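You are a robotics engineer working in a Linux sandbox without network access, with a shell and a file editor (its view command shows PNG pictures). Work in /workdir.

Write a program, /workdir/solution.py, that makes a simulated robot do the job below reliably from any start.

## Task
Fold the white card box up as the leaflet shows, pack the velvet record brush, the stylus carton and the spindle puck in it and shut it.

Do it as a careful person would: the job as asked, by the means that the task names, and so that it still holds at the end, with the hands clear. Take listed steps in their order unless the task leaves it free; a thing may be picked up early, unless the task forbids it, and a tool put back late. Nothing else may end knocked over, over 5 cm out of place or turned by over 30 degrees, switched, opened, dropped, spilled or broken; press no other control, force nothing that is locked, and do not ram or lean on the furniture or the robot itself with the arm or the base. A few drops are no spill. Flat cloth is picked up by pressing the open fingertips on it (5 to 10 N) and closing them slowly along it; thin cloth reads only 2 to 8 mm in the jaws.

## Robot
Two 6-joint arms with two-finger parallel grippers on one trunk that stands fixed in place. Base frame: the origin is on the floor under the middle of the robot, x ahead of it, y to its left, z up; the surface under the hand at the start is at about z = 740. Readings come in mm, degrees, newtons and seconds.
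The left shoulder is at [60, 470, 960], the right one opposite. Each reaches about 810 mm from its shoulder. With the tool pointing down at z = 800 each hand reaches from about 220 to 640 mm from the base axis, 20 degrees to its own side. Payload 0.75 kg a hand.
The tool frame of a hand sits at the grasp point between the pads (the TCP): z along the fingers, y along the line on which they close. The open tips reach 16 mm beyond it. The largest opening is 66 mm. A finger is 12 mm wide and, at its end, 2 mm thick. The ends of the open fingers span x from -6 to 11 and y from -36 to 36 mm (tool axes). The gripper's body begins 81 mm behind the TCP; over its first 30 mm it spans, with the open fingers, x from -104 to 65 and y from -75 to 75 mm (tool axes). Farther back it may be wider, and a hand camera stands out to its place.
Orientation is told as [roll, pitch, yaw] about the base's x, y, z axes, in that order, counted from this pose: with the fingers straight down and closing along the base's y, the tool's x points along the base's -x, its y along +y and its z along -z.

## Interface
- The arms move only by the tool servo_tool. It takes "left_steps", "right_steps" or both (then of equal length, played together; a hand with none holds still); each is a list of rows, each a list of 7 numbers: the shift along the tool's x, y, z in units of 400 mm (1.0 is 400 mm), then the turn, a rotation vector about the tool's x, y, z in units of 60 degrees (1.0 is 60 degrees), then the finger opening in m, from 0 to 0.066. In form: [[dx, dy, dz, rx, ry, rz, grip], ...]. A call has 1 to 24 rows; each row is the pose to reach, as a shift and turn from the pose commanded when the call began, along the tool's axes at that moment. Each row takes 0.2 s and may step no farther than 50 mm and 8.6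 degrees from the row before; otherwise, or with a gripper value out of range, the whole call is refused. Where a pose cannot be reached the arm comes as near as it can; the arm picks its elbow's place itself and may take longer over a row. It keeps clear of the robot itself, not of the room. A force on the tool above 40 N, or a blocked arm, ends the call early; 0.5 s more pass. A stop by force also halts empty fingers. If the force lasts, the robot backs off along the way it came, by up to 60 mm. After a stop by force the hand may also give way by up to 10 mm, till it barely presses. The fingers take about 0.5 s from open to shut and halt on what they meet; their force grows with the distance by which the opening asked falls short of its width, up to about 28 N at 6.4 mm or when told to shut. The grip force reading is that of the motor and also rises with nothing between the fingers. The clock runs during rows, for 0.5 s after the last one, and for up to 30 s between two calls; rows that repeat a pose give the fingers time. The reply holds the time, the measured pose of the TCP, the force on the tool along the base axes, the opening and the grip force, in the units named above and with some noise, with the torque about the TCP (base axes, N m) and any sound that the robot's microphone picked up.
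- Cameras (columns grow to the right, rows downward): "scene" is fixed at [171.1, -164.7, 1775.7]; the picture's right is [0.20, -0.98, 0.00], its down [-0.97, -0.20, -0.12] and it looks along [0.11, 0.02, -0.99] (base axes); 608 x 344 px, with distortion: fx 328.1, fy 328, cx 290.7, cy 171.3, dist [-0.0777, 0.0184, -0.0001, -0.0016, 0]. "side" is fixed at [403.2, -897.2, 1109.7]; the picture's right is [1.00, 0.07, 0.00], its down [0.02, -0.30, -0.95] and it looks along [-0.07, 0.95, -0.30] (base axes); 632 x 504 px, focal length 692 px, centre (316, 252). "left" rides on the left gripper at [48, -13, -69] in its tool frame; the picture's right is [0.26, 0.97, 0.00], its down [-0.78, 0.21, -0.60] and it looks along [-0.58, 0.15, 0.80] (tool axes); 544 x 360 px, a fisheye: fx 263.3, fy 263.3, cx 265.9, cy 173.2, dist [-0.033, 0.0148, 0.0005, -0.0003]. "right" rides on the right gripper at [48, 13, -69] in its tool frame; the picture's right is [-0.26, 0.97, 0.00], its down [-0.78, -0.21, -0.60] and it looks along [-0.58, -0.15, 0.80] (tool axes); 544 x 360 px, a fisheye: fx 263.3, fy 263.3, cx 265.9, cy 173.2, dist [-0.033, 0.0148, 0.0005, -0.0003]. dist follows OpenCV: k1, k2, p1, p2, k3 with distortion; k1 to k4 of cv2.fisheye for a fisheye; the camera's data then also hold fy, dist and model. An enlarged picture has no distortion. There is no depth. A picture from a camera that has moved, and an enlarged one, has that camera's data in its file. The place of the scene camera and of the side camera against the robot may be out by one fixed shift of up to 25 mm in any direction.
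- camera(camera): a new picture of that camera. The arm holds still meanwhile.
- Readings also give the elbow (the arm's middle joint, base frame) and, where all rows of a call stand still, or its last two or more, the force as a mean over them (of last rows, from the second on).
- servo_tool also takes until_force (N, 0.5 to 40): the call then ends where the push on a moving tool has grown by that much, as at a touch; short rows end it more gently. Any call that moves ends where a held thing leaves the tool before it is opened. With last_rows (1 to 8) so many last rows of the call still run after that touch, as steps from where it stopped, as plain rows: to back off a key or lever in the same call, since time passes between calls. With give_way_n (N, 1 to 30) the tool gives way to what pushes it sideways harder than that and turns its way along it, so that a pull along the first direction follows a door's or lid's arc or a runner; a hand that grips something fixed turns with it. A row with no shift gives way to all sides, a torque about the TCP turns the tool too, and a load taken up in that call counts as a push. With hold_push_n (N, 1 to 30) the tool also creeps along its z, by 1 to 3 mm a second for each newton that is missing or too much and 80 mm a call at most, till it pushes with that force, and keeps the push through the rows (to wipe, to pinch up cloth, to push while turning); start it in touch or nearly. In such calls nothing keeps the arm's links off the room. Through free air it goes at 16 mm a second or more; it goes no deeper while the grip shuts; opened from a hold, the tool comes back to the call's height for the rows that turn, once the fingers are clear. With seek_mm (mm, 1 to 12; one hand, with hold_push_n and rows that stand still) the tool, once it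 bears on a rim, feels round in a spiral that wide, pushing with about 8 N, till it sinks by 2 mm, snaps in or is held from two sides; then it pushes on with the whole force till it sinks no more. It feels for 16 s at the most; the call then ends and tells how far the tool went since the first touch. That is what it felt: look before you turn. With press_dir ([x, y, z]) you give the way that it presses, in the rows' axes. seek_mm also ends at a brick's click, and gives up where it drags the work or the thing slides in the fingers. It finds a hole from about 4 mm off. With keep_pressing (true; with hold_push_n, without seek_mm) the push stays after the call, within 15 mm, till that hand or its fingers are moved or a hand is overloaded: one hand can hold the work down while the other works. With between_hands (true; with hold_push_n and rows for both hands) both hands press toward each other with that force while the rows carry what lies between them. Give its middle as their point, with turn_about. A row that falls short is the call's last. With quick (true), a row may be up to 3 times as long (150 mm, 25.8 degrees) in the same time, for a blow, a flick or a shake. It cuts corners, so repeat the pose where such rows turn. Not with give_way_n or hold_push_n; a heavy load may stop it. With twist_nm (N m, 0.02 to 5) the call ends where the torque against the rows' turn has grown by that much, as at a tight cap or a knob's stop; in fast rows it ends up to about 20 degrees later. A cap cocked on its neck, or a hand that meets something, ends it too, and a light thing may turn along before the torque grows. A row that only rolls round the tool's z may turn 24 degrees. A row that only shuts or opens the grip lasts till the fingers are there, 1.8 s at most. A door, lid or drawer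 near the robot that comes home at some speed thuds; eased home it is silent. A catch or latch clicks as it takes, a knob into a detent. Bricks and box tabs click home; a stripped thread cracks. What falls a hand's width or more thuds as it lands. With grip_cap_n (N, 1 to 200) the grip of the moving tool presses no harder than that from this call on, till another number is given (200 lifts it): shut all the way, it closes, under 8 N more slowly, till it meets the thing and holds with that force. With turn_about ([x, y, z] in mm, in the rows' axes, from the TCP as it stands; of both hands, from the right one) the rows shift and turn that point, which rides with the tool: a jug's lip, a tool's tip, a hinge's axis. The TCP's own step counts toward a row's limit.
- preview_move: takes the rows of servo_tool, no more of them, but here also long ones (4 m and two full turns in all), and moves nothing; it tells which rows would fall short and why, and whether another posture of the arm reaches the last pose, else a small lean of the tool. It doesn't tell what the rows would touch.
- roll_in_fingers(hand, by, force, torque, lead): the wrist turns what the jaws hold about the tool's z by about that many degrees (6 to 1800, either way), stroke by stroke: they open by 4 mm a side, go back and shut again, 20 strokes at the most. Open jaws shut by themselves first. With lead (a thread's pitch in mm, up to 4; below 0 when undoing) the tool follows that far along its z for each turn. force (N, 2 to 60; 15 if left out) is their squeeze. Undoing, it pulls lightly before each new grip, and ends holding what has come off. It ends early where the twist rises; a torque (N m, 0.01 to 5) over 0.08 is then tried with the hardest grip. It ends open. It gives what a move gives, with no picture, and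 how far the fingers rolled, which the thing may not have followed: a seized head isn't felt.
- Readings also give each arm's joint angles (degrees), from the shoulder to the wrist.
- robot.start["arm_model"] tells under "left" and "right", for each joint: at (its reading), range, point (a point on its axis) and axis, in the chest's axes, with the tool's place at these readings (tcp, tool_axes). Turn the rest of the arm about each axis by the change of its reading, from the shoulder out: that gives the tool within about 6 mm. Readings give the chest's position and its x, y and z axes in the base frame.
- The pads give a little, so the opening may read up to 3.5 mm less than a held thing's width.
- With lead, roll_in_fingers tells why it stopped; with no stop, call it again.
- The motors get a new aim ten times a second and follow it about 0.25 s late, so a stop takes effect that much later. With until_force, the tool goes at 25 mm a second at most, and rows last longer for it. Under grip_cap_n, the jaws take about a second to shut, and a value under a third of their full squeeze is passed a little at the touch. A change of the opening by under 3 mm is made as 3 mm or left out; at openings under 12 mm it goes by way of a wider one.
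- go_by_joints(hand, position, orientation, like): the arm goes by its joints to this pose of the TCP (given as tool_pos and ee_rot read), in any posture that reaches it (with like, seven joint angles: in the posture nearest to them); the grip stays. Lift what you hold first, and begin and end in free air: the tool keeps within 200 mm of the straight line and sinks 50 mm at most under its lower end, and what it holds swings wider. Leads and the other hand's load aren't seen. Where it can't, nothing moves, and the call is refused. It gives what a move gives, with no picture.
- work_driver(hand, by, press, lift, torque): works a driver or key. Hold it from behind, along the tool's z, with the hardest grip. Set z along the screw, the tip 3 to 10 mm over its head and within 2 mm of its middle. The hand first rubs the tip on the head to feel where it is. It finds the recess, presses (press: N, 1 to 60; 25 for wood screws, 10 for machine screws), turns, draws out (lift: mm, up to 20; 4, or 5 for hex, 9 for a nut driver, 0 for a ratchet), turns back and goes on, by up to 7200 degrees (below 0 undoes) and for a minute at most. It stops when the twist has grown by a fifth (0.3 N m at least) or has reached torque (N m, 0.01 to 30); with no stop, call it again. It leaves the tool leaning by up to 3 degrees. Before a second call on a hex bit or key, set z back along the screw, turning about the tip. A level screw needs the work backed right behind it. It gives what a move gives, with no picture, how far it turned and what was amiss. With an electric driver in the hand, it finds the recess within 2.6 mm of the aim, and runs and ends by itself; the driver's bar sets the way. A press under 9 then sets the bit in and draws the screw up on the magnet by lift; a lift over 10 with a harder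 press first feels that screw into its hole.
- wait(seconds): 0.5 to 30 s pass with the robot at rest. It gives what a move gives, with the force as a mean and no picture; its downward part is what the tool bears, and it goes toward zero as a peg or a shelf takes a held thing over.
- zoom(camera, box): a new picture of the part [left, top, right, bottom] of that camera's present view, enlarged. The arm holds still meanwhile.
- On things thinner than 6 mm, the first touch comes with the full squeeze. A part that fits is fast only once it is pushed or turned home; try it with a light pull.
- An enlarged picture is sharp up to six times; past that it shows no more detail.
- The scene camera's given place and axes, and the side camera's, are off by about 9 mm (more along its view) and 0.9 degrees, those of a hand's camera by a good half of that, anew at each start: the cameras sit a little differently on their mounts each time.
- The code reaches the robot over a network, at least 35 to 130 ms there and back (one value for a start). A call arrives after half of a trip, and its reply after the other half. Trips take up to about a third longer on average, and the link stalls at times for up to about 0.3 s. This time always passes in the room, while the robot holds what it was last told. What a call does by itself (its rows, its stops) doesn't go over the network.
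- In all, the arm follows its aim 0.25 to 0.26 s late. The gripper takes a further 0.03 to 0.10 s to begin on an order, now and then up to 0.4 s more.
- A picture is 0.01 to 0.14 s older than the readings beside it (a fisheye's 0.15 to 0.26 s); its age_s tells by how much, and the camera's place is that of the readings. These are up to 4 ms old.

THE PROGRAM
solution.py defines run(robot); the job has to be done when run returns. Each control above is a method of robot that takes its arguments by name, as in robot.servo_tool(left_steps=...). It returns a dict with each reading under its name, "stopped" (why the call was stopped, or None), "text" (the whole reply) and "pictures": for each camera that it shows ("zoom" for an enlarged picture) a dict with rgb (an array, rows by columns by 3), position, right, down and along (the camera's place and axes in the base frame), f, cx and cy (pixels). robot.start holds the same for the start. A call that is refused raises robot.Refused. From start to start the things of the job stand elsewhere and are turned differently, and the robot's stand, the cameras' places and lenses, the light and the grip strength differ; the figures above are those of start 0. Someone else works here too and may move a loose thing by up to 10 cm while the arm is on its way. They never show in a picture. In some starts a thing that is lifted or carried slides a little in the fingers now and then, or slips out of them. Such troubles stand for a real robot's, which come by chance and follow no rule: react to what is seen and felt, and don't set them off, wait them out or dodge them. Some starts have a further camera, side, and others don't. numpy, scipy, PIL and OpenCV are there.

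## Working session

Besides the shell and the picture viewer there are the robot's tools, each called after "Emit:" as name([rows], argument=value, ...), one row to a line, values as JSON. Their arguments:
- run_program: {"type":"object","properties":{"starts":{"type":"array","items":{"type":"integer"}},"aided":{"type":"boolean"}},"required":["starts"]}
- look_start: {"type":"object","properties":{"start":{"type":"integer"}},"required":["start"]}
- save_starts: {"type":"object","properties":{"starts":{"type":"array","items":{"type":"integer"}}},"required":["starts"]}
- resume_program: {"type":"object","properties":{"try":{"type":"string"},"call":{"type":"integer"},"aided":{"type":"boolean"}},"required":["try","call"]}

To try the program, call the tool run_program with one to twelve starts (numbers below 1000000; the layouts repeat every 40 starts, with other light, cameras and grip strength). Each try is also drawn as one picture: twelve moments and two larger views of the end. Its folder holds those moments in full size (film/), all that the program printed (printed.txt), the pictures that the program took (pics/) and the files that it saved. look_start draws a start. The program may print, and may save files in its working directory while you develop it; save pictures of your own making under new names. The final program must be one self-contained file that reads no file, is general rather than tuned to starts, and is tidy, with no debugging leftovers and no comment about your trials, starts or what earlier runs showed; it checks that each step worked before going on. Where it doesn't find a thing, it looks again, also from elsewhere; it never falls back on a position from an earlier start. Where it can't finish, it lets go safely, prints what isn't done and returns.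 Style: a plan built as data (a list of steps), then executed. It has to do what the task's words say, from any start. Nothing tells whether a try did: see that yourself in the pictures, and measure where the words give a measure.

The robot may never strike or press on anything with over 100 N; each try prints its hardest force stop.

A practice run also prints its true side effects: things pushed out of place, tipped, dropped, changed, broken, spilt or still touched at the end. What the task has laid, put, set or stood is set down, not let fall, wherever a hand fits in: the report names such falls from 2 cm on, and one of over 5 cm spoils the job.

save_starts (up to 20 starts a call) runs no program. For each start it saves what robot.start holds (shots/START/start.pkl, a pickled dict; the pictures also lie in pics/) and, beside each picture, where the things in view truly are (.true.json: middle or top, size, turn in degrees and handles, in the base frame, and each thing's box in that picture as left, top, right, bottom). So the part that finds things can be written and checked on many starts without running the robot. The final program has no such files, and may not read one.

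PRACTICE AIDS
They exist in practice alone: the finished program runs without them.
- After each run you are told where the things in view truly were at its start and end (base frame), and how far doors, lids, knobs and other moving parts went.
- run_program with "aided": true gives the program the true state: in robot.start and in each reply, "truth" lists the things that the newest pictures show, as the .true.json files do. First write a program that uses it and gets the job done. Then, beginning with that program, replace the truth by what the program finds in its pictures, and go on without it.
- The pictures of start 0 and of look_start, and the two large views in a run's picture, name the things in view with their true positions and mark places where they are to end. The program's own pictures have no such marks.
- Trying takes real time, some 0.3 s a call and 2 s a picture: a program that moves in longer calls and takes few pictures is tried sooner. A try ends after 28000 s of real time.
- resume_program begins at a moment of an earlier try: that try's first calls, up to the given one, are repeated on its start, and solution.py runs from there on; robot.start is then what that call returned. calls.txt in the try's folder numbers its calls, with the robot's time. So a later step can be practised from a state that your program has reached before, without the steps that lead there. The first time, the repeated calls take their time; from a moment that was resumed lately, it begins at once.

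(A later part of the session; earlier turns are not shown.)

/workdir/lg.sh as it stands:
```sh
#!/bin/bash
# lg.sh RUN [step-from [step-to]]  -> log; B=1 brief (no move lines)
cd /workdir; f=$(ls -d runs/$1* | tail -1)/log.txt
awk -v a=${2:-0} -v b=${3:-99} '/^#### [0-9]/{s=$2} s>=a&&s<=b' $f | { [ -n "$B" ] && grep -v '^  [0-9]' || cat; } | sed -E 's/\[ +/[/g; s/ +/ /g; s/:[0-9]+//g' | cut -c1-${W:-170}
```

Emit:
run_program(starts=[8,13,16,10,14,15], aided=true)

```text
start 8: the program ran to its end; ended at 1465 s after 664 calls; force stops 0; side effects: none; picture: runs/085_start8/film.png
truly, at the start (base frame, mm): white card box middle [343.0, 69.0, 741.0], turned 3.0 degrees; velvet record brush middle [423.0, -366.0, 750.0], turned -64.0 degrees; white card box inside top [342.0, 71.0, 743.0], turned 3.0 degrees; stylus carton middle [437.0, -241.0, 749.0], turned 93.0 degrees; spindle puck middle [465.0, -150.0, 748.0], turned 19.0 degrees; white card box back wall middle [336.0, 177.0, 741.0], turned to -0.0 degrees (shut 90.0, open 0.0); white card box left side middle [230.0, 62.0, 741.0], turned to -0.0 degrees (shut 90.0, open 0.0); white card box right side middle [456.0, 76.0, 741.0], turned to -0.0 degrees (shut 90.0, open 0.0); white card box front wall middle [349.0, -39.0, 741.0], turned to -0.0 degrees (shut 90.0, open 0.0); white card box left back ear middle [223.0, 170.0, 741.0], turned to 0.0 degrees (shut 90.0, open 0.0); white card box right back ear middle [449.0, 183.0, 741.0], turned to 0.0 degrees (shut 90.0, open 0.0); white card box wall top middle [351.0, -69.0, 741.0], turned to -0.0 degrees (shut 90.0, open 0.0); white card box left front ear middle [236.0, -45.0, 741.0], turned to -0.0 degrees (shut 90.0,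 open 0.0); white card box right front ear middle [462.0, -32.0, 741.0], turned to -0.0 degrees (shut 90.0, open 0.0); white card box inner wall middle [352.0, -98.0, 741.0], turned to -0.0 degrees (shut 90.0, open 0.0); white card box lid middle [330.0, 280.0, 741.0], turned to 0.0 degrees (shut 90.0, open 0.0)
truly, at the end (base frame, mm): white card box middle [397.0, -1.0, 741.0], turned -3.0 degrees; velvet record brush middle [376.0, 16.0, 753.0], turned -3.0 degrees; white card box inside top [397.0, 1.0, 743.0], turned -3.0 degrees; stylus carton middle [362.0, -33.0, 752.0], turned 86.0 degrees; spindle puck middle [422.0, -35.0, 751.0], turned 106.0 degrees; white card box wall top middle [393.0, -80.0, 795.0], turned to 84.2 degrees (shut 90.0, open 0.0); white card box left back ear middle [344.0, 80.0, 768.0], turned to 89.5 degrees (shut 90.0, open 0.0); box leaflet middle [631.0, 179.0, 873.0], turned -87.0 degrees; white card box back wall middle [401.0, 82.0, 768.0], turned to 87.5 degrees (shut 90.0, open 0.0); white card box front wall middle [393.0, -83.0, 768.0], turned to 89.5 degrees (shut 90.0, open 0.0); white card box left front ear middle [336.0, -77.0, 768.0], turned to 89.6 degrees (shut 90.0, open 0.0); patching spool middle [346.0, -790.0, 767.0], turned -90.0 degrees; white card box lid flap middle [394.0, -71.0, 777.0], turned to 88.7 degrees (shut 90.0, open 0.0); white card box inner wall middle [393.0, -76.0, 769.0], turned to 95.0 degrees (shut 90.0, open 0.0); white card box right front ear middle [450.0, -82.0, 768.0], turned to 89.6 degrees (shut 90.0, open 0.0); white card box right back ear middle [458.0, 74.0, 768.0], turned to 89.5 degrees (shut 90.0, open 0.0)
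truly, parts that move: white card box back wall turns from 90 (shut) to 0 (open) degrees: -0 at the start, -1.5 to 90.6 on the way, 87.5 at the end; white card box left side turns from 90 (shut) to 0 (open) degrees: -0 at the start, -0 to 153.9 on the way, 90.2 at the end; white card box right side turns from 90 (shut) to 0 (open) degrees: -0 at the start, -0 to 162 on the way, 90.9 at the end; white card box front wall turns from 90 (shut) to 0 (open) degrees: -0 at the start, -0.1 to 90.5 on the way, 89.5 at the end; white card box left back ear turns from 90 (shut) to 0 (open) degrees: 0 at the start, -55.8 to 167.2 on the way, 89.5 at the end; white card box right back ear turns from 90 (shut) to 0 (open) degrees: 0 at the start, -78.9 to 169.4 on the way, 89.5 at the end; white card box wall top turns from 90 (shut) to 0 (open) degrees: -0 at the start, -0 to 98.3 on the way, 84.2 at the end; white card box left front ear turns from 90 (shut) to 0 (open) degrees: -0 at the start, -55.9 to 159 on the way, 89.6 at the end

start 13: the program ran to its end; ended at 1591 s after 715 calls; force stops 0; side effects: none; picture: runs/085_start13/film.png
truly, at the start (base frame, mm): white card box middle [264.0, 130.0, 741.0], turned -29.0 degrees; velvet record brush middle [351.0, -274.0, 750.0], turned 14.0 degrees; white card box inside top [265.0, 131.0, 743.0], turned -29.0 degrees; stylus carton middle [291.0, -150.0, 749.0], turned 78.0 degrees; spindle puck middle [468.0, -55.0, 748.0], turned -162.0 degrees; white card box front wall middle [211.0, 35.0, 741.0], turned to -0.0 degrees (shut 90.0, open 0.0); white card box right side middle [363.0, 74.0, 741.0], turned to -0.0 degrees (shut 90.0, open 0.0); white card box right front ear middle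 [310.0, -19.0, 741.0], turned to -0.0 degrees (shut 90.0, open 0.0); white card box wall top middle [197.0, 9.0, 741.0], turned to -0.0 degrees (shut 90.0, open 0.0); white card box inner wall middle [183.0, -17.0, 741.0], turned to -0.0 degrees (shut 90.0, open 0.0); white card box back wall middle [317.0, 224.0, 741.0], turned to -0.0 degrees (shut 90.0, open 0.0); white card box left side middle [166.0, 185.0, 741.0], turned to -0.0 degrees (shut 90.0, open 0.0); white card box right back ear middle [415.0, 168.0, 741.0], turned to 0.0 degrees (shut 90.0, open 0.0); white card box left back ear middle [218.0, 279.0, 741.0], turned to 0.0 degrees (shut 90.0, open 0.0); white card box lid middle [367.0, 314.0, 741.0], turned to 0.0 degrees (shut 90.0, open 0.0); white card box right lid wing middle [459.0, 267.0, 741.0], turned to 0.0 degrees (shut 90.0, open 0.0)
truly, at the end (base frame, mm): white card box middle [410.0, -2.0, 741.0], turned 1.0 degrees; velvet record brush middle [402.0, 15.0, 753.0], turned 1.0 degrees; white card box inside top [410.0, 0.0, 743.0], turned 1.0 degrees; stylus carton middle [379.0, -35.0, 752.0], turned 93.0 degrees; spindle puck middle [438.0, -30.0, 752.0], turned 109.0 degrees; patching spool middle [296.0, -740.0, 767.0], turned -90.0 degrees; notions tin middle [426.0, -720.0, 757.0], turned -90.0 degrees; white card box wall top middle [412.0, -80.0, 795.0], turned to 82.6 degrees (shut 90.0, open 0.0); white card box front wall middle [412.0, -84.0, 768.0], turned to 89.5 degrees (shut 90.0, open 0.0); white card box left back ear middle [352.0, 75.0, 768.0], turned to 89.9 degrees (shut 90.0, open 0.0); white card box inner wall middle [412.0, -76.0, 769.0], turned to 96.6 degrees (shut 90.0, open 0.0); white card box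 back wall middle [409.0, 81.0, 768.0], turned to 87.6 degrees (shut 90.0, open 0.0); white card box lid flap middle [412.0, -72.0, 773.0], turned to 87.5 degrees (shut 90.0, open 0.0); white card box right front ear middle [469.0, -79.0, 768.0], turned to 89.6 degrees (shut 90.0, open 0.0); white card box right back ear middle [466.0, 78.0, 768.0], turned to 89.5 degrees (shut 90.0, open 0.0)
truly, parts that move: white card box front wall turns from 90 (shut) to 0 (open) degrees: -0 at the start, -0.1 to 90.5 on the way, 89.5 at the end; white card box right side turns from 90 (shut) to 0 (open) degrees: -0 at the start, -0 to 157.1 on the way, 90.1 at the end; white card box right front ear turns from 90 (shut) to 0 (open) degrees: -0 at the start, -69.5 to 161.4 on the way, 89.6 at the end; white card box wall top turns from 90 (shut) to 0 (open) degrees: -0 at the start, -0.1 to 97.6 on the way, 82.6 at the end; white card box inner wall turns from 90 (shut) to 0 (open) degrees: -0 at the start, -0 to 111.3 on the way, 96.6 at the end; white card box back wall turns from 90 (shut) to 0 (open) degrees: -0 at the start, -1.1 to 90.5 on the way, 87.6 at the end; white card box left side turns from 90 (shut) to 0 (open) degrees: -0 at the start, -0 to 155.6 on the way, 90.1 at the end; white card box right back ear turns from 90 (shut) to 0 (open) degrees: 0 at the start, -69.5 to 166.7 on the way, 89.5 at the end

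start 16: the program ran to its end; ended at 2133 s after 831 calls; force stops 2, the hardest at 40 N; side effects: care box lid is still touched; picture: runs/085_start16/film.png
truly, at the start (base frame, mm): white card box middle [343.0, 198.0, 741.0], turned 35.0 degrees; velvet record brush middle [474.0, -53.0, 750.0], turned -70.0 degrees; white card box inside top [342.0, 200.0, 743.0], turned 35.0 degrees; stylus carton middle [531.0, -200.0, 749.0], turned 46.0 degrees; spindle puck middle [236.0, -46.0, 748.0], turned 121.0 degrees; white card box left front ear middle [311.0, 46.0, 741.0], turned to -0.0 degrees (shut 90.0, open 0.0); white card box inner wall middle [438.0, 61.0, 741.0], turned to -0.0 degrees (shut 90.0, open 0.0); white card box wall top middle [421.0, 85.0, 741.0], turned to -0.0 degrees (shut 90.0, open 0.0); white card box left side middle [250.0, 134.0, 741.0], turned to -0.0 degrees (shut 90.0, open 0.0); white card box front wall middle [404.0, 109.0, 741.0], turned to -0.0 degrees (shut 90.0, open 0.0); white card box back wall middle [281.0, 287.0, 741.0], turned to -0.0 degrees (shut 90.0, open 0.0); white card box left back ear middle [189.0, 223.0, 741.0], turned to 0.0 degrees (shut 90.0, open 0.0); white card box right side middle [436.0, 263.0, 741.0], turned to -0.0 degrees (shut 90.0, open 0.0); white card box right front ear middle [497.0, 174.0, 741.0], turned to -0.0 degrees (shut 90.0, open 0.0); white card box right back ear middle [375.0, 351.0, 741.0], turned to 0.0 degrees (shut 90.0, open 0.0); white card box lid middle [223.0, 372.0, 741.0], turned to -0.0 degrees (shut 90.0, open 0.0)
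truly, at the end (base frame, mm): white card box middle [402.0, -45.0, 741.0], turned -1.0 degrees; velvet record brush middle [386.0, -16.0, 753.0], turned 3.0 degrees; white card box inside top [402.0, -43.0, 743.0], turned -1.0 degrees; stylus carton middle [385.0, -87.0, 752.0], turned 94.0 degrees; spindle puck middle [440.0, -92.0, 751.0], turned 30.0 degrees; white card box back wall middle [404.0, 39.0, 768.0], turned to 84.3 degrees (shut 90.0, open 0.0); white card box right back ear middle [460.0, 30.0, 767.0], turned to 93.7 degrees (shut 90.0, open 0.0); white card box lid middle [403.0, -6.0, 854.0], turned to 44.8 degrees (shut 90.0, open 0.0); white card box left back ear middle [346.0, 33.0, 768.0], turned to 93.3 degrees (shut 90.0, open 0.0); white card box right lid wing middle [487.0, -26.0, 844.0], turned to 82.2 degrees (shut 90.0, open 0.0); white card box left lid wing middle [322.0, -23.0, 844.0], turned to 94.9 degrees (shut 90.0, open 0.0); white card box right side middle [488.0, -47.0, 768.0], turned to 91.2 degrees (shut 90.0, open 0.0); white card box left side middle [316.0, -43.0, 768.0], turned to 90.0 degrees (shut 90.0, open 0.0); white card box lid flap middle [401.0, -76.0, 911.0], turned to 56.8 degrees (shut 90.0, open 0.0); white card box wall top middle [400.0, -124.0, 794.0], turned to 92.1 degrees (shut 90.0, open 0.0); white card box inner wall middle [401.0, -120.0, 768.0], turned to 87.1 degrees (shut 90.0, open 0.0)
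truly, parts that move: white card box left front ear turns from 90 (shut) to 0 (open) degrees: -0 at the start, -53 to 159.3 on the way, 89.6 at the end; white card box inner wall turns from 90 (shut) to 0 (open) degrees: -0 at the start, -0 to 110.5 on the way, 87.1 at the end; white card box wall top turns from 90 (shut) to 0 (open) degrees: -0 at the start, -0.1 to 97.6 on the way, 92.1 at the end; white card box left side turns from 90 (shut) to 0 (open) degrees: -0 at the start, -0 to 152.7 on the way, 90 at the end; white card box front wall turns from 90 (shut) to 0 (open) degrees: -0 at the start, -0.1 to 90.6 on the way, 89.5 at the end; white card box back wall turns from 90 (shut) to 0 (open) degrees: -0 at the start, -0.1 to 90.8 on the way, 84.3 at the end; white card box left back ear turns from 90 (shut) to 0 (open) degrees: 0 at the start, -52.9 to 167.9 on the way, 93.3 at the end; white card box right side turns from 90 (shut) to 0 (open) degrees: -0 at the start, -0 to 162 on the way, 91.2 at the end

start 10: the program ran to its end; ended at 1756 s after 700 calls; force stops 0; side effects: none; picture: runs/085_start10/film.png
truly, at the start (base frame, mm): white card box middle [359.0, -11.0, 741.0], turned 42.0 degrees; velvet record brush middle [295.0, -237.0, 750.0], turned 29.0 degrees; white card box inside top [358.0, -9.0, 743.0], turned 42.0 degrees; stylus carton middle [544.0, -277.0, 749.0], turned 14.0 degrees; spindle puck middle [389.0, -318.0, 748.0], turned -33.0 degrees; white card box back wall middle [287.0, 70.0, 741.0], turned to -0.0 degrees (shut 90.0, open 0.0); white card box right back ear middle [372.0, 145.0, 741.0], turned to 0.0 degrees (shut 90.0, open 0.0); white card box right side middle [444.0,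 65.0, 741.0], turned to -0.0 degrees (shut 90.0, open 0.0); white card box lid middle [218.0, 147.0, 741.0], turned to -0.0 degrees (shut 90.0, open 0.0); white card box left back ear middle [203.0, -5.0, 741.0], turned to 0.0 degrees (shut 90.0, open 0.0); white card box left side middle [275.0, -86.0, 741.0], turned to 0.0 degrees (shut 90.0, open 0.0); white card box front wall middle [431.0, -91.0, 741.0], turned to -0.0 degrees (shut 90.0, open 0.0); white card box right lid wing middle [293.0, 218.0, 741.0], turned to 0.0 degrees (shut 90.0, open 0.0); white card box right front ear middle [515.0, -16.0, 741.0], turned to -0.0 degrees (shut 90.0, open 0.0); white card box wall top middle [451.0, -114.0, 741.0], turned to -0.0 degrees (shut 90.0, open 0.0); white card box left lid wing middle [140.0, 82.0, 741.0], turned to 0.0 degrees (shut 90.0, open 0.0)
truly, at the end (base frame, mm): white card box middle [398.0, -7.0, 742.0], turned 0.0 degrees; velvet record brush middle [290.0, -301.0, 750.0], turned 90.0 degrees; white card box inside top [398.0, -5.0, 743.0], turned 0.0 degrees; stylus carton middle [544.0, -277.0, 749.0], turned 14.0 degrees; spindle puck middle [389.0, -318.0, 748.0], turned -33.0 degrees; white card box wall top middle [398.0, -86.0, 794.0], turned to 94.1 degrees (shut 90.0, open 0.0); white card box front wall middle [398.0, -89.0, 768.0], turned to 89.5 degrees (shut 90.0, open 0.0); white card box lid flap middle [400.0, 300.0, 765.0], turned to 18.3 degrees (shut 90.0, open 0.0); white card box inner wall middle [398.0, -82.0, 768.0], turned to 85.1 degrees (shut 90.0, open 0.0); white card box left front ear middle [341.0, -85.0, 767.0], turned to 89.6 degrees (shut 90.0, open 0.0); white card box right front ear middle [455.0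, -86.0, 768.0], turned to 89.6 degrees (shut 90.0, open 0.0); white card box right lid wing middle [482.0, 205.0, 770.0], turned to 87.9 degrees (shut 90.0, open 0.0); white card box left lid wing middle [317.0, 206.0, 770.0], turned to 88.5 degrees (shut 90.0, open 0.0); white card box lid middle [399.0, 204.0, 749.0], turned to 5.6 degrees (shut 90.0, open 0.0); white card box left side middle [312.0, -7.0, 768.0], turned to 91.3 degrees (shut 90.0, open 0.0); white card box right side middle [484.0, -8.0, 768.0], turned to 90.4 degrees (shut 90.0, open 0.0)
truly, parts that move: white card box back wall turns from 90 (shut) to 0 (open) degrees: -0 at the start, -3.7 to 0.2 on the way, -0 at the end; white card box right back ear turns from 90 (shut) to 0 (open) degrees: 0 at the start, -78.9 to 168.2 on the way, 92.7 at the end; white card box right side turns from 90 (shut) to 0 (open) degrees: -0 at the start, -0 to 162.3 on the way, 90.4 at the end; white card box lid turns from 90 (shut) to 0 (open) degrees: -0 at the start, -0.9 to 39 on the way, 5.6 at the end; white card box left back ear turns from 90 (shut) to 0 (open) degrees: 0 at the start, -78.9 to 167.6 on the way, 92.5 at the end; white card box left side turns from 90 (shut) to 0 (open) degrees: 0 at the start, 0 to 162 on the way, 91.3 at the end; white card box front wall turns from 90 (shut) to 0 (open) degrees: -0 at the start, -0.1 to 90.5 on the way, 89.5 at the end; white card box right lid wing turns from 90 (shut) to 0 (open) degrees: 0 at the start, 0 to 155.6 on the way, 87.9 at the end

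start 14: the program ran to its end; ended at 1638 s after 746 calls; force stops 0; side effects: none; picture: runs/085_start14/film.png
truly, at the start (base frame, mm): white card box middle [478.0, 121.0, 741.0], turned -16.0 degrees; velvet record brush middle [591.0, -186.0, 750.0], turned -13.0 degrees; white card box inside top [479.0, 122.0, 743.0], turned -16.0 degrees; stylus carton middle [346.0, -117.0, 749.0], turned 26.0 degrees; spindle puck middle [391.0, -295.0, 748.0], turned -156.0 degrees; white card box left front ear middle [340.0, 49.0, 741.0], turned to -0.0 degrees (shut 90.0, open 0.0); white card box left side middle [370.0, 153.0, 741.0], turned to -0.0 degrees (shut 90.0, open 0.0); white card box wall top middle [439.0, -12.0, 741.0], turned to -0.0 degrees (shut 90.0, open 0.0); white card box front wall middle [448.0, 17.0, 741.0], turned to -0.0 degrees (shut 90.0, open 0.0); white card box inner wall middle [431.0, -40.0, 741.0], turned to -0.0 degrees (shut 90.0, open 0.0); white card box left back ear middle [400.0, 256.0, 741.0], turned to 0.0 degrees (shut 90.0, open 0.0); white card box right front ear middle [556.0, -14.0, 741.0], turned to -0.0 degrees (shut 90.0, open 0.0); white card box back wall middle [509.0, 225.0, 741.0], turned to -0.0 degrees (shut 90.0, open 0.0); white card box right side middle [587.0, 89.0, 741.0], turned to -0.0 degrees (shut 90.0, open 0.0)
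truly, at the end (base frame, mm): white card box middle [391.0, 13.0, 741.0], turned 3.0 degrees; velvet record brush middle [380.0, 28.0, 753.0], turned 2.0 degrees; white card box inside top [391.0, 15.0, 743.0], turned 3.0 degrees; stylus carton middle [361.0, -25.0, 752.0], turned -88.0 degrees; spindle puck middle [420.0, -22.0, 751.0], turned 116.0 degrees; white card box back wall middle [387.0, 95.0, 768.0], turned to 87.6 degrees (shut 90.0, open 0.0); white card box left back ear middle [330.0, 88.0, 768.0], turned to 89.5 degrees (shut 90.0, open 0.0); white card box wall top middle [395.0, -66.0, 795.0], turned to 85.0 degrees (shut 90.0, open 0.0); white card box left front ear middle [338.0, -68.0, 768.0], turned to 89.6 degrees (shut 90.0, open 0.0); white card box right back ear middle [445.0, 94.0, 768.0], turned to 89.5 degrees (shut 90.0, open 0.0); white card box front wall middle [395.0, -69.0, 768.0], turned to 89.5 degrees (shut 90.0, open 0.0); white card box inner wall middle [395.0, -62.0, 769.0], turned to 94.2 degrees (shut 90.0, open 0.0); white card box lid flap middle [395.0, -57.0, 773.0], turned to 87.4 degrees (shut 90.0, open 0.0); patching spool middle [446.0, -790.0, 767.0], turned -90.0 degrees; white card box right front ear middle [452.0, -63.0, 768.0], turned to 89.6 degrees (shut 90.0, open 0.0)
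truly, parts that move: white card box left front ear turns from 90 (shut) to 0 (open) degrees: -0 at the start, -73.5 to 160.4 on the way, 89.6 at the end; white card box left side turns from 90 (shut) to 0 (open) degrees: -0 at the start, -0 to 159.4 on the way, 90.2 at the end; white card box wall top turns from 90 (shut) to 0 (open) degrees: -0 at the start, -0.1 to 98.2 on the way, 85 at the end; white card box front wall turns from 90 (shut) to 0 (open) degrees: -0 at the start, -0.1 to 90.5 on the way, 89.5 at the end; white card box inner wall turns from 90 (shut) to 0 (open) degrees: -0 at the start, -0 to 110.3 on the way, 94.2 at the end; white card box left back ear turns from 90 (shut) to 0 (open) degrees: 0 at the start, -73.4 to 167.3 on the way, 89.5 at the end; white card box right front ear turns from 90 (shut) to 0 (open) degrees: -0 at the start, -72.2 to 160.7 on the way, 89.6 at the end; white card box back wall turns from 90 (shut) to 0 (open) degrees: -0 at the start, -0.6 to 90.5 on the way, 87.6 at the end

start 15: the program ran to its end; ended at 1563 s after 700 calls; force stops 0; side effects: none; picture: runs/085_start15/film.png
truly, at the start (base frame, mm): white card box middle [410.0, 167.0, 741.0], turned -19.0 degrees; velvet record brush middle [597.0, -169.0, 750.0], turned 117.0 degrees; white card box inside top [410.0, 168.0, 743.0], turned -19.0 degrees; stylus carton middle [402.0, -95.0, 749.0], turned -61.0 degrees; spindle puck middle [516.0, -56.0, 748.0], turned 7.0 degrees; white card box back wall middle [445.0, 269.0, 741.0], turned to -0.0 degrees (shut 90.0, open 0.0); white card box left side middle [303.0, 203.0, 741.0], turned to -0.0 degrees (shut 90.0, open 0.0); white card box left back ear middle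 [337.0, 305.0, 741.0], turned to 0.0 degrees (shut 90.0, open 0.0); white card box inner wall middle [356.0, 8.0, 741.0], turned to -0.0 degrees (shut 90.0, open 0.0); white card box right side middle [517.0, 131.0, 741.0], turned to -0.0 degrees (shut 90.0, open 0.0); white card box right back ear middle [551.0, 232.0, 741.0], turned to 0.0 degrees (shut 90.0, open 0.0); white card box front wall middle [375.0, 64.0, 741.0], turned to -0.0 degrees (shut 90.0, open 0.0); white card box lid middle [477.0, 367.0, 741.0], turned to 0.0 degrees (shut 90.0, open 0.0); white card box wall top middle [366.0, 36.0, 741.0], turned to -0.0 degrees (shut 90.0, open 0.0); white card box left front ear middle [268.0, 101.0, 741.0], turned to -0.0 degrees (shut 90.0, open 0.0); white card box right front ear middle [483.0, 29.0, 741.0], turned to -0.0 degrees (shut 90.0, open 0.0)
truly, at the end (base frame, mm): white card box middle [400.0, -19.0, 741.0], turned -3.0 degrees; velvet record brush middle [387.0, -3.0, 753.0], turned 178.0 degrees; white card box inside top [400.0, -18.0, 743.0], turned -3.0 degrees; stylus carton middle [368.0, -56.0, 752.0], turned 88.0 degrees; spindle puck middle [431.0, -57.0, 751.0], turned 98.0 degrees; white card box wall top middle [397.0, -98.0, 795.0], turned to 86.8 degrees (shut 90.0, open 0.0); patching spool middle [446.0, -740.0, 767.0], turned -90.0 degrees; white card box left front ear middle [340.0, -95.0, 768.0], turned to 89.6 degrees (shut 90.0, open 0.0); white card box front wall middle [397.0, -101.0, 768.0], turned to 89.5 degrees (shut 90.0, open 0.0); white card box lid flap middle [397.0, -89.0, 775.0], turned to 88.2 degrees (shut 90.0, open 0.0); white card box inner wall middle [397.0, -94.0, 769.0], turned to 92.4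 degrees (shut 90.0, open 0.0); white card box left back ear middle [347.0, 62.0, 768.0], turned to 89.5 degrees (shut 90.0, open 0.0); white card box right front ear middle [453.0, -100.0, 768.0], turned to 89.6 degrees (shut 90.0, open 0.0); white card box back wall middle [404.0, 63.0, 768.0], turned to 87.5 degrees (shut 90.0, open 0.0)
truly, parts that move: white card box back wall turns from 90 (shut) to 0 (open) degrees: -0 at the start, -0.3 to 90.8 on the way, 87.5 at the end; white card box left side turns from 90 (shut) to 0 (open) degrees: -0 at the start, -0 to 154.1 on the way, 90.1 at the end; white card box left back ear turns from 90 (shut) to 0 (open) degrees: 0 at the start, -56.4 to 167.6 on the way, 89.5 at the end; white card box inner wall turns from 90 (shut) to 0 (open) degrees: -0 at the start, -0 to 110.6 on the way, 92.4 at the end; white card box right side turns from 90 (shut) to 0 (open) degrees: -0 at the start, -0 to 162 on the way, 91 at the end; white card box right back ear turns from 90 (shut) to 0 (open) degrees: 0 at the start, -78.9 to 168 on the way, 89.5 at the end; white card box front wall turns from 90 (shut) to 0 (open) degrees: -0 at the start, -0.1 to 90.5 on the way, 89.5 at the end; white card box lid turns from 90 (shut) to 0 (open) degrees: 0 at the start, -0.1 to 91.3 on the way, 91.3 at the end
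```

```bash
cd /workdir && cp -r src bak/src_085 && python3 dev/sm.py 085
```

```text
===== runs/085_start10
3@45 unseen:pucks g:brush,0,0,0 | 4@59 slide 34>13 65>31 94>49 137>70 slip slip 162>97 | 5@137 slide 38>14 66>30 94>46 137>70 slip 162>97 | 6@213 slide <245 weak 77/106> 95>47 160>88 | 7@253 97>48 [LFEest44] 161>89 | 8@276 [RBEest-1] [RBEest-1] <291 FAIL 113/142> [RBEest-1] {the box is not seen where it should be} 93>46 168>93 | 9@319 96>47 168>93 | 10@343 25/9>7/0 35/7>12/0 | 11@368 90>45 slip click 90>90 | 12@405 39>16 79>38 156>88 | 13@441 slide 44>18 81>39 156>89 | 14@495 42>17 81>39 109>54 | 15@530 <538 weak 190/259> -2>-2 39>14 [LIDest7] slip <560 FAIL 247/461> 7>7 {the box is not seen where it should be} [BWest3] [LIDest-1] <570 weak 295/401> [BWest3] [LIDest-1] <573 weak 186/259> -0>-0 [LIDest-1] 38>13 [BWest4] [LIDest-1] <593 FAIL 239/405> 6>6 [BWest4] [LIDest-1] {the box is not seen where it should be} [LIDest2] <599 weak 304/411> [LIDest1] [LIDest1] 37>14 [LIDest3] <624 FAIL 240/397> 6>6 {the box is not seen where it should be} [LIDest-1] [LIDest-1] -1>-1 [BWest3] [LIDest-0] TILT5 TILT6 <641 FAIL 106/244> -4/34>-4/11 [BWest3] [LIDest-0] {the box is not seen where it should be} -2/7>-2/7 [BWest3] [LIDest2] [BWest2] [LIDest3] -0>-0 [LIDest3] 39>15 [LIDest8] <672 FAIL 238/397> 5>5 {the box is not seen where it should be} [LIDest-0] [LIDest-1] [LIDest-0] 37>14 <700 FAIL 236/403> 5>5 [LIDest11] {the box is not seen where it should be} {#### FAILED 15}
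===== runs/085_start13
3@46 g:brush,0,0,0 g:carton,0,0,0 g:puck,0,0,0 | 4@84 slide 1>1 34>13 64>30 94>49 137>70 slip slip slip slip {A stroke on the right side broke off: stopped in row 2 (left hand): the held thing left the tool; the commande} 157>93 | 5@175 slide 37>13 65>30 92>46 137>42 slip 137>77 155>93 | 6@263 slide 97>48 161>89 | 7@301 97>48 158>88 | 8@324 94>47 167>92 | 9@347 94>46 169>93 | 10@370 26/9>7/0 | 11@384 90>45 click 90>90 | 12@419 39>17 [RWest8] 62>28 148>83 slip slip 163>98 | 13@470 slide 43>17 80>39 157>89 | 14@523 44>19 83>40 109>55 | 15@558 -1/38>-1/14 slip 90/67>43/36 | 16@587 g:brush,0,0,-8 | 17@607 g:carton,0,0,0 {the fingers have missed the stylus carton} g:carton,0,0,0 unseen:cartonr g:carton,0,0,0 g:carton,0,0,0 | 18@642 g:puck,0,0,0 | 19@662 <670 weak 176/232> slip 90/58>88/58 90/66>90/66 89/88>88/88 92>92 [BWest94] [LIDest85] DONE BW=88 LID=92 FL=88 RW=98 LW=89 RS=90 LS=90 (410, -2, 741, 1, 0)
===== runs/085_start14
3@46 g:puck,0,0,0 g:brush,0,0,-8 g:carton,0,0,0 | 4@85 slide slide 38>14 68>32 94>48 136>70 158>93 | 5@189 slide 37>13 66>31 96>47 137>70 159>95 | 6@265 slide 96>47 161>89 | 7@303 97>48 160>89 | 8@326 94>46 170>94 | 9@349 93>46 167>92 | 10@372 25/10>7/0 33/9>11/0 | 11@396 90>45 click 90>90 | 12@431 44>18 80>38 157>89 | 13@469 slide slide 44>18 82>40 157>89 | 14@535 44>17 82>40 108>54 | 15@571 35>12 slip 90/69>38/33 | 16@599 g:brush,0,0,-8 <614 FAIL 10/134> {the box has been moved} slide g:brush,0,0,-8 | 17@656 g:carton,0,0,0 | 18@675 g:puck,0,0,0 | 19@693 <700 weak 188/259> slip 90/60>88/60 90/67>90/67 89/88>87/88 92>92 DONE BW=88 LID=92 FL=87 RW=88 LW=88 RS=90 LS=90 (391, 13, 741, 3, 0)
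===== runs/085_start15
3@42 g:brush,0,15,0 g:carton,0,0,0 g:puck,45,0,-16 | 4@81 slide 37>13 65>30 83>45 137>70 158>96 | 5@155 slide 37>13 slip 54>30 89>46 137>70 152>92 | 6@233 slide 97>47 [RFEest42] 163>91 | 7@275 92>45 158>88 | 8@299 [RBEest-20] [RBEest-20] <314 FAIL 105/128> -45>-45 [RBEest-20] {the box is not seen where it should be} 93>45 168>93 | 9@342 96>47 168>93 | 10@365 26/9>7/0 | 11@379 {the front wall has not come up} 89>44 slip click 90>90 | 12@438 43>17 82>40 159>91 | 13@474 slide slide 43>17 79>37 156>88 | 14@539 43>17 80>38 110>55 | 15@574 39>13 [BWest6] [LIDest3] 91/64>43/36 | 16@601 g:brush,180,0,0 | 17@619 g:carton,0,0,0 | 18@639 g:puck,0,0,0 | 19@656 slip 91/59>89/59 90/68>90/68 90/91>87/91 DONE BW=88 LID=91 FL=88 RW=90 LW=88 RS=91 LS=90 (400, -19, 741, -3, 0)
===== runs/085_start16
3@49 g:carton,0,0,0 g:brush,0,0,0 g:puck,180,0,-16 | 4@90 slide slide 35>14 66>30 92>48 136>71 157>96 | 5@184 slide slide slide 37>14 67>32 91>48 137>71 !!stopped stopped in row 2 (left hand): the force on the tool passed its limit at 40 N (t {A stroke on the left side broke off: stopped in row 2 (left hand): the force on the tool passed its limit at 4} !!stopped stopped in row 3 (left hand): the force on the tool passed its limit at 40 N (t 144>79 148>91 | 6@305 slide -34>-34 [RFEest-42] [RFEest-42] 95>47 161>89 | 7@343 93>46 159>88 | 8@366 95>46 169>94 | 9@390 94>46 168>93 | 10@413 27/7>8/0 | 11@427 88>44 click 90>90 | 12@462 42>17 80>39 157>89 | 13@497 44>18 82>40 152>86 159>95 | 14@545 43>17 80>39 113>57 | 15@579 slide 39>14 91/65>43/36 | 16@626 g:brush,0,0,0 | 17@644 g:carton,0,0,0 | 18@661 g:puck,0,0,0 | 19@678 <696 FAIL 100/176> 91/45>84/45 [BWest89] [LIDest63] {the box is not seen where it should be} <700 FAIL 96/423> 64/36>64/36 [BWest89] [LIDest63] [BWest50] [LIDest32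] 46>46 [LIDest40] <723 FAIL 93/175> 91/46>83/46 [BWest89] [LIDest63] {the box is not seen where it should be} <727 FAIL 102/367> 62/45>62/36 [BWest89] [LIDest63] [BWest44] [LIDest41] 48>48 [LIDest40] [LIDest40] [LIDest40] [LIDest40] <750 FAIL 90/172> 91/45>84/45 [BWest89] [LIDest63] {the box is not seen where it should be} 61>61 [BWest41] slide 36>36 [BWest41] [LIDest46] 48/34>44/34 [LIDest46] <771 FAIL 136/196> [LIDest46] {the box is not seen where it should be} <773 FAIL 90/377> [LIDest46] <798 FAIL 88/171> 91/45>84/45 [BWest89] [LIDest63] {the box is not seen where it should be} 62/36>62/36 [BWest43] [LIDest45] slide [BWest43] [LIDest45] 49/34>45/34 [LIDest45] <818 weak 174/246> [BWest40] [LIDest41] [LIDest38] [LIDest37] <831 FAIL 19/122> 91/44>84/44 [BWest89] [LIDest63] {the box is not seen where it should be} {#### FAILED 19}
===== runs/085_start8
3@47 g:carton,0,0,0 g:puck,0,0,0 | 4@73 36>14 67>31 98>50 137>42 140>78 slip 162>97 | 5@146 slide 37>14 68>32 97>48 137>71 151>92 | 6@223 slide -39>-39 95>46 159>88 | 7@261 97>48 159>89 | 8@284 93>46 169>94 | 9@307 94>47 167>93 | 10@330 27/7>7/0 | 11@344 90>45 slip click 90>90 | 12@383 slide 41>17 83>40 158>90 | 13@436 slide slide 44>18 81>39 158>90 | 14@503 44>18 83>40 112>57 | 15@537 -2/36>-2/12 [BWest6] [LIDest4] slip 91/66>42/34 [BWest48] [LIDest26] | 16@565 g:brush,0,0,0 | 17@586 g:carton,0,0,0 | 18@605 g:puck,0,0,0 | 19@623 <630 weak 152/209> 90/60>90/60 69>69 89/91>87/91 DONE BW=88 LID=91 FL=89 RW=90 LW=90 RS=91 LS=90 (397, -1, 741, -3, 0)
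```

```bash
cd /workdir && W=210 ./lg.sh 085_start10 15 15 | head -48
```

```text
#### 15 fold the back wall and the lid up call 530 t=1148.0
 531 travel<watch l [-1.8 308.9 244.3] e [-1. -1. -0.7] F [-1 -1 -6] o65.5/0.1 
 532 travel<hover r [-0.9 -82.3 119.1] e [-0.9 -1.7 -0.9] F [2 1 2] o66.0/0.0 
* 534 look<approach r+l ok 352/407 at [403.5 2.5 -0.2] d[3.5 4.5 0.8]
 535 travel<press r [-1.5 -77.6 60.4] e [-1.5 -1.6 -1.9] F [-4 -5 4] o14.0/0.0 
 536 settle<press r [2. -75.6 62.5] e [2. 0.4 0.2] F [-6 -4 4] o14.0/0.1 
 537 press<hold_down r [1.2 -75.9 54.5] e [1.2 0.1 -1.8] F [5 3 10] o15.3/4.1 box=(400,-2,745,-1,3) BW=-2.2
* 538 look<do l ok 190/259 at [402.3 1.4 0.1] d[3.3 3.4 1.1] BW=0(-2~0.1) RW=84(+4~0.8) LW=86(+2~0.8)
 540 travel<lift_end l [-2.1 336.3 3.4] e [-2.1 1.4 -0.6] F [-5 0 4] o0.0/25.9 
 541 settle<lift_end l [0.6 335.4 3. ] e [0.6 0.5 -1. ] F [-6 1 6] o0.0/25.4 
 542 lift_end<do l [0.8 292.6 2.3] e [0.8 0.7 -1.7] F [2 2 0] o0.0/25.5 FL=61.2
 543 lift_end<do l [2. 228.5 130.8] e [2. 1.3 0.1] F [0 2 -5] o0.0/25.6 box=(399,-5,742,-1,0) LID=38.8 FL=54.5
 544 lift_end<do l [2.2 306.9 55.5] e [2.2 0.7 2.8] F [2 -1 1] o0.0/25.6 LID=13.5
 546 travel<watch l [-0.1 310.3 246.1] e [-0.6 0.3 1.1] F [0 1 -6] o65.8/0.1 
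* 547 look<do l ok 216/237 at [401.5 -2.5 0.1] d[3.5 2.5 1.1] BW=-0(-2~1.6) LID=7(+6~2.1) RW=86(+2~1.1) FL=56(-2~1.3)
 549 travel<do l [-0.2 307.8 5.7] e [-0.2 -0.5 1.7] F [-6 1 8] o0.0/23.5 LID=1.8 FL=3.6
 551 do l [0.6 143.8 4.7] e [0.6 0.4 0.7] F [-6 4 6] o0.0/23.5 LID=4.1
 553 do l [-1. 77.3 46.2] e [-1. -0.5 -2.1] F [-5 4 4] o0.0/24.1 LID=6.6
 554 do l [0.6 231.8 39.8] e [0.6 0.5 -1. ] F [7 -2 -7] o0.0/24.2 FL=24.3
!! stopped stopped in row 4 (right hand): the held thing left the tool; the commanded pose is now the measured one
 556 let_go<unhook r [1.3 -123.4 78.2] e [-1.6 2.5 3.7] F [6 4 -6] o12.5/0.1 box=(398,-2,742,-1,0)
 557 travel<watch l [1.1 311.5 244.8] e [0.4 1.5 -0.2] F [0 0 -6] o66.0/0.0 
 558 travel<watch r [-1.1 -270.3 151.1] e [-0.5 -0.3 1.1] F [1 0 -6] o65.8/0.0 
* 560 look<do l+r FAIL 247/461 at [401.5 -2.5 0.1] d[3.5 -0.5 1.1] BW=-0(-2~1.6) LID=7(-0~2.1) RW=86(+2~1.1) FL=56(-32~1.3)
While trying to fold the back wall and the lid up: the box is not seen where it should be
 562 travel<watch l [0.9 308.9 244.5] e [0.2 -1.1 -0.5] F [-8 5 -3] o66.0/0.2 
 564 travel<watch r [0.4 -270.7 150.6] e [1. -0.7 0.6] F [-8 -4 1] o65.8/0.0 
* 566 look<look_again l+r ok 367/468 at [400.7 1.7 -0.1] d[2.7 3.7 0.9] BW=3(-4~1.7) LID=-1(+8~2.3) RW=85(+3~0.9) FL=56(-32~2.0)
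 567 travel<watch l [-0.1 308.6 242.9] e [0.6 -1.4 -2.1] F [10 -5 2] o66.0/0.0 
 568 travel<hover r [-0.8 -82.9 117.9] e [-0.8 -2.2 -2.1] F [-2 -2 3] o65.8/0.1 
* 570 look<approach r+l ok 295/401 at [402. 1.5 -0.2] d[4. 3.5 0.8] BW=3(-4~1.4) LID=-1(+8~1.8) RW=85(+3~0.9) LW=86(+3~1.0) FL=55(-31~2.4)
 571 travel<press r [-0.4 -76.8 60.5] e [-0.4 -0.8 -1.8] F [-4 -5 4] o13.8/0.2 
 572 press<hold_down r [-0.4 -76.2 56.4] e [-0.4 -0.2 0.1] F [3 0 14] o15.1/5.2 BW=-0.0
* 573 look<do l ok 186/259 at [401.6 1.9 -0. ] d[2.6 3.9 1. ] BW=3(-3~1.3) LID=-1(+8~1.7) RW=84(+4~1.1) LW=85(+3~1.1) FL=55(-31~2.8)
 575 travel<lift_end l [-0.4 336. 2.6] e [-0.4 1.1 -1.4] F [-6 0 6] o0.0/26.2 WT=82.2 IW=96.9
 576 lift_end<do l [-0.5 292. 2. ] e [-0.5 0.1 -2. ] F [3 2 0] o0.0/26.3 LID=10.9 FL=30.6
 577 lift_end<do l [-0.2 228.8 129.9] e [-0.2 1.5 -0.8] F [-1 3 -5] o0.0/25.4 LID=37.7 FL=36.8
 578 lift_end<do l [-0.3 305.8 54.2] e [-0.3 -0.3 1.5] F [2 -1 0] o0.0/25.8 LID=13.4
 580 travel<watch l [0.2 310.4 244.8] e [0.3 0.4 -0.2] F [1 0 -6] o65.5/0.0 
* 581 look<do l ok 221/258 at [401.7 2.5 0.2] d[2.7 4.5 1.2] WT=80(+3~0.2) IW=100(-3~0.2) BW=4(-4~1.7) LID=-1(+15~2.5) RW=83(+5~1.2) LW=86(+2~1.0) FL=49(-12~2.0)
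 583 travel<do l [0.9 308.2 6.1] e [0.9 -0.9 2.1] F [-5 1 7] o0.0/25.5 LID=1.0 FL=3.4
 585 do l [-0.4 143.4 4.6] e [-0.4 0. 0.6] F [-7 4 7] o0.0/25.7 WT=83.7 IW=95.5
 587 do l [0.1 78.3 47.9] e [0.1 0.6 -0.3] F [-6 4 3] o0.0/25.9 LID=5.7
 588 do l [1.4 233.2 40.3] e [1.4 1.9 -0.5] F [7 -4 -7] o0.0/25.9 FL=22.9
 589 let_go<unhook r [-1.2 -131.6 74.1] e [-0.7 0.6 -2.4] F [6 4 -7] o13.8/0.0 
 590 travel<watch l [1. 309.3 246.6] e [0.1 -0.7 1.6] F [1 1 -6] o66.0/0.1 
 591 travel<watch r [0.5 -269.7 150.4] e [1.3 0.3 0.4] F [1 1 -5] o66.0/0.1 
* 593 look<do l+r FAIL 239/405 at [401.7 2.5 0.2] d[2.7 4.5 1.2] WT=80(+4~0.2) IW=100(-4~0.2) BW=4(-4~1.7) LID=-1(+7~2.5) RW=83(+5~1.2) LW=86(+2~1.0) FL=49(-26~2.0)
```

```bash
cd /workdir && W=210 ./lg.sh 085_start16 19 19 | head -36; cat dev/rp.py
```

```text
#### 19 shut the lid call 678 t=1505.0
 680 travel<watch r [-12. -271.1 150.9] e [-0.1 -1.4 0.9] F [11 7 0] o65.9/0.0 
* 682 look<do l+r ok 221/270 at [399.4 1.4 2.1] d[-1.6 -2.6 0.1] WT=80(+6~0.2) IW=99(-6~0.2)
 684 travel<hover r [-2.1 -81.9 119.1] e [-2.1 -1.2 -0.9] F [-1 0 3] o65.9/0.1 
* 686 look<approach r+l ok 210/247 at [399.5 1.1 2.1] d[-1.5 -2.9 0.1] WT=80(+6~0.2) IW=99(-6~0.2)
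 687 travel<press r [0.3 -75.5 62.6] e [0.3 0.5 0.3] F [0 0 3] o13.7/0.1 
 688 press<hold_down r [-0.3 -75.2 56.4] e [-0.3 0.8 0.1] F [4 1 12] o14.9/4.4 
* 689 look<bring_over l ok 87/89 at [399.8 1.5 2.2] d[-1.2 -2.5 0.2] WT=80(+6~0.2) IW=99(-6~0.2)
 690 travel<bring_over l [1.5 239.3 75.8] e [1.5 -0.1 -0.5] F [4 0 5] o59.9/0.1 
 691 bring_over<do l [0.3 130. 64.7] e [0.3 0.6 -1.6] F [-7 5 4] o59.9/0.0 
 692 bring_over<do l [8.1 54.9 83.3] e [8.1 10.6 0.1] F [-10 22 9] o58.9/0.1 box=(406,1,741,0,0) brush=(387,15,753,0,0) carton=(378,-37,752,90,0) puck=(434,-39,751,32,0) LFE=90.9 IW=90.1 WT=89.1 FW=90.6 BW=90.8
 693 let_go<unhook r [-0.2 -131.1 76.9] e [0.6 -0.4 0.5] F [9 5 -6] o13.7/0.1 box=(402,-16,742,2,0) brush=(382,-2,753,2,0) carton=(376,-55,752,92,0) puck=(432,-55,752,34,0) LFE=89.6 FW=89.5 BW=84.1 LBE=93.3 RFE
 694 bring_over<do l [3.4 39.4 82.3] e [3.4 -1.3 4.7] F [-8 9 8] o60.1/1.5 box=(404,-23,741,2,0) brush=(384,-8,753,2,0) carton=(377,-61,752,92,0) puck=(433,-62,751,33,0)
 695 travel<watch r [-9.5 -269.9 149.9] e [1. -0.1 -0.1] F [0 -1 -7] o65.9/0.1 
* 696 look<bring_over r FAIL 100/176 at [399.8 1.5 2.2] d[-4.2 24.5 0.2] WT=80(+9~0.2) IW=99(-9~0.2) BW=89(-5~3.0) LID=63(-18~5.0) RW=88(-2~2.4)
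While trying to shut the lid: the box is not seen where it should be
 697 withdraw<recover l [3.3 81.3 100.1] e [-0.4 -1.6 0.1] F [-1 1 -6] o66.1/0.0 box=(405,-37,741,2,0) brush=(385,-22,753,2,0) carton=(378,-75,752,92,0) puck=(434,-76,752,34,0) BW=64.1
 698 travel<watch l [14.6 308.1 247.5] e [2.5 -1.7 2.5] F [0 -1 -7] o66.1/0.0 LID=36.0
* 700 look<look_again l+r FAIL 96/423 at [399.8 1.5 2.2] d[-5.2 38.5 0.2] WT=80(+9~0.2) IW=99(-9~0.2) BW=89(-25~3.0) LID=63(-27~5.0) RW=88(-2~2.4)
 701 travel<go_home l [-52.9 432. 249.5] e [0.1 1.1 -0.5] F [10 -2 2] o66.1/0.0 
 702 travel<go_home r [-87.2 -428.1 250. ] e [-0.6 0.4 0. ] F [9 3 1] o65.9/0.2 
* 703 look_again s ok 333/413 at [402.6 -41. 2. ] d[-2.4 -4. -0. ] WT=80(+9~0.2) IW=99(-9~0.2) BW=50(+14~1.7) LID=32(+4~2.1) RW=89(-3~2.0)
 704 travel<watch l [12.9 320.1 245. ] e [1.8 -0.8 0. ] F [-9 5 -2] o66.1/0.0 BW=46.5
 705 travel<watch r [-7.7 -260.2 150.4] e [1.2 -1.3 0.4] F [-8 -4 0] o65.9/0.0 
* 707 look<look_again l+r ok 167/208 at [402.6 -39.9 1.5] d[-2.4 -2.9 -0.5] WT=80(+9~0.2) IW=99(-9~0.2) BW=44(+2~1.4) LID=40(-4~2.0)
* 709 look<do l+r ok 177/223 at [402.6 -40.4 1.6] d[-2.4 -3.4 -0.4] RBE=96(-2~2.3) WT=80(+9~0.2) IW=99(-9~0.2) LID=38(-2~1.7)
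 711 travel<hover r [0.6 -80.4 119.7] e [0.6 0.3 -0.3] F [2 0 3] o65.9/0.0 
* 713 look<approach r+l ok 182/212 at [402.5 -40.2 1.5] d[-2.5 -3.2 -0.5] WT=80(+9~0.2) IW=99(-9~0.2) LID=38(-2~1.3)
 714 travel<press r [-0.3 -75.8 61.9] e [-0.3 0.2 -0.4] F [-2 -1 4] o14.6/0.2 
 715 press<hold_down r [0.2 -75.6 56.6] e [0.2 0.4 0.3] F [7 2 12] o16.0/5.0 
* 716 look<bring_over l ok 52/55 at [402.5 -39.5 1.5] d[-2.5 -2.5 -0.5] WT=80(+9~0.2) IW=99(-9~0.2)
 717 travel<bring_over l [-0.3 233.5 78.2] e [-0.3 -1.7 -0.5] F [3 -1 3] o59.9/0.1 
 718 bring_over<do l [0.8 126.2 68.2] e [0.8 0.9 -0.5] F [-6 5 4] o59.9/0.1 
 719 bring_over<do l [8.5 55.2 81.1] e [8.5 10.8 -2.2] F [-10 22 8] o58.9/0.0 box=(409,-42,741,-1,0) brush=(391,-25,753,-1,0) carton=(381,-78,752,89,0) puck=(438,-82,751,31,0) LFE=90.9 IW=86.9 WT=92.3 FW=90.6 B
 720 let_go<unhook r [0.4 -131.2 77.1] e [0.3 0.1 0.5] F [9 4 -6] o14.6/0.0 box=(405,-59,741,2,0) brush=(386,-43,753,2,0) carton=(378,-97,752,92,0) puck=(435,-98,751,33,0) LFE=89.6 FW=89.5 BW=83.2 LBE=93.3 RFE=
 721 bring_over<do l [2.8 39.8 82. ] e [2.8 -0.9 4.3] F [-6 7 5] o60.1/0.8 box=(406,-65,741,1,0) brush=(387,-49,753,1,0) carton=(379,-102,752,91,0) puck=(436,-104,751,33,0) LID=46.1
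# replay recorded looks: python3 dev/rp.py RUN n1,n2 -> overlays
exec(open('dev/off.py').read())
class R: start=pickle.load(open('shots/8/start.pkl','rb'))
ABBR={'right side':'RS','left side':'LS','right front ear':'RFE','left front ear':'LFE','right back ear':'RBE','left back ear':'LBE','front wall':'FW','wall top':'WT','inner wall':'IW','back wall':'BW','lid':'LID','right wing':'RW','left wing':'LW','flap':'FL'}
_fit=Tracker.fit
def fit(s,*a):
    global LAST; LAST=(s,*_fit(s,*a)); return LAST[1:]
Tracker.fit=fit
def replay(r,args=None):
    job=Job(R); job.tracker.state=r['state'].copy(); job.tracker.doubt=r['doubt'].copy(); V=[View(*v) for v in r['views']]; t=time.time()
    ok=job.match(V,*(args or r['args'])); T,p,f=LAST; b=T.box
    print(r['n'],ok,f'{f.sum()}/{len(f)} {time.time()-t:.1f}s',b.place,*[f"{ABBR[n]}={b.angle[n]:.0f}({r['truth'].get(ABBR[n],0)-b.angle[n]:+.0f},{f[p==n].sum()}/{(p==n).sum()})" for n in CREASES if abs(r['truth'].get(ABBR[n],0)-b.angle[n])>2 or f[p==n].sum()<.6*(p==n).sum()-2])
    return T,V
if __name__=='__main__' and len(sys.argv)>2:
    rec=pickle.load(open(sorted(glob.glob('runs/'+sys.argv[1]+'*/rec.pkl'))[-1],'rb')); I=[]
    for r in rec:
        if sys.argv[2]=='all' or str(r['n']) in sys.argv[2].split(','):
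            T,V=replay(r); I+=[overlay(T,v,scale=1) for v in V]
    grid(I[:12],min(len(I),3 if len(I)!=4 else 2))
```

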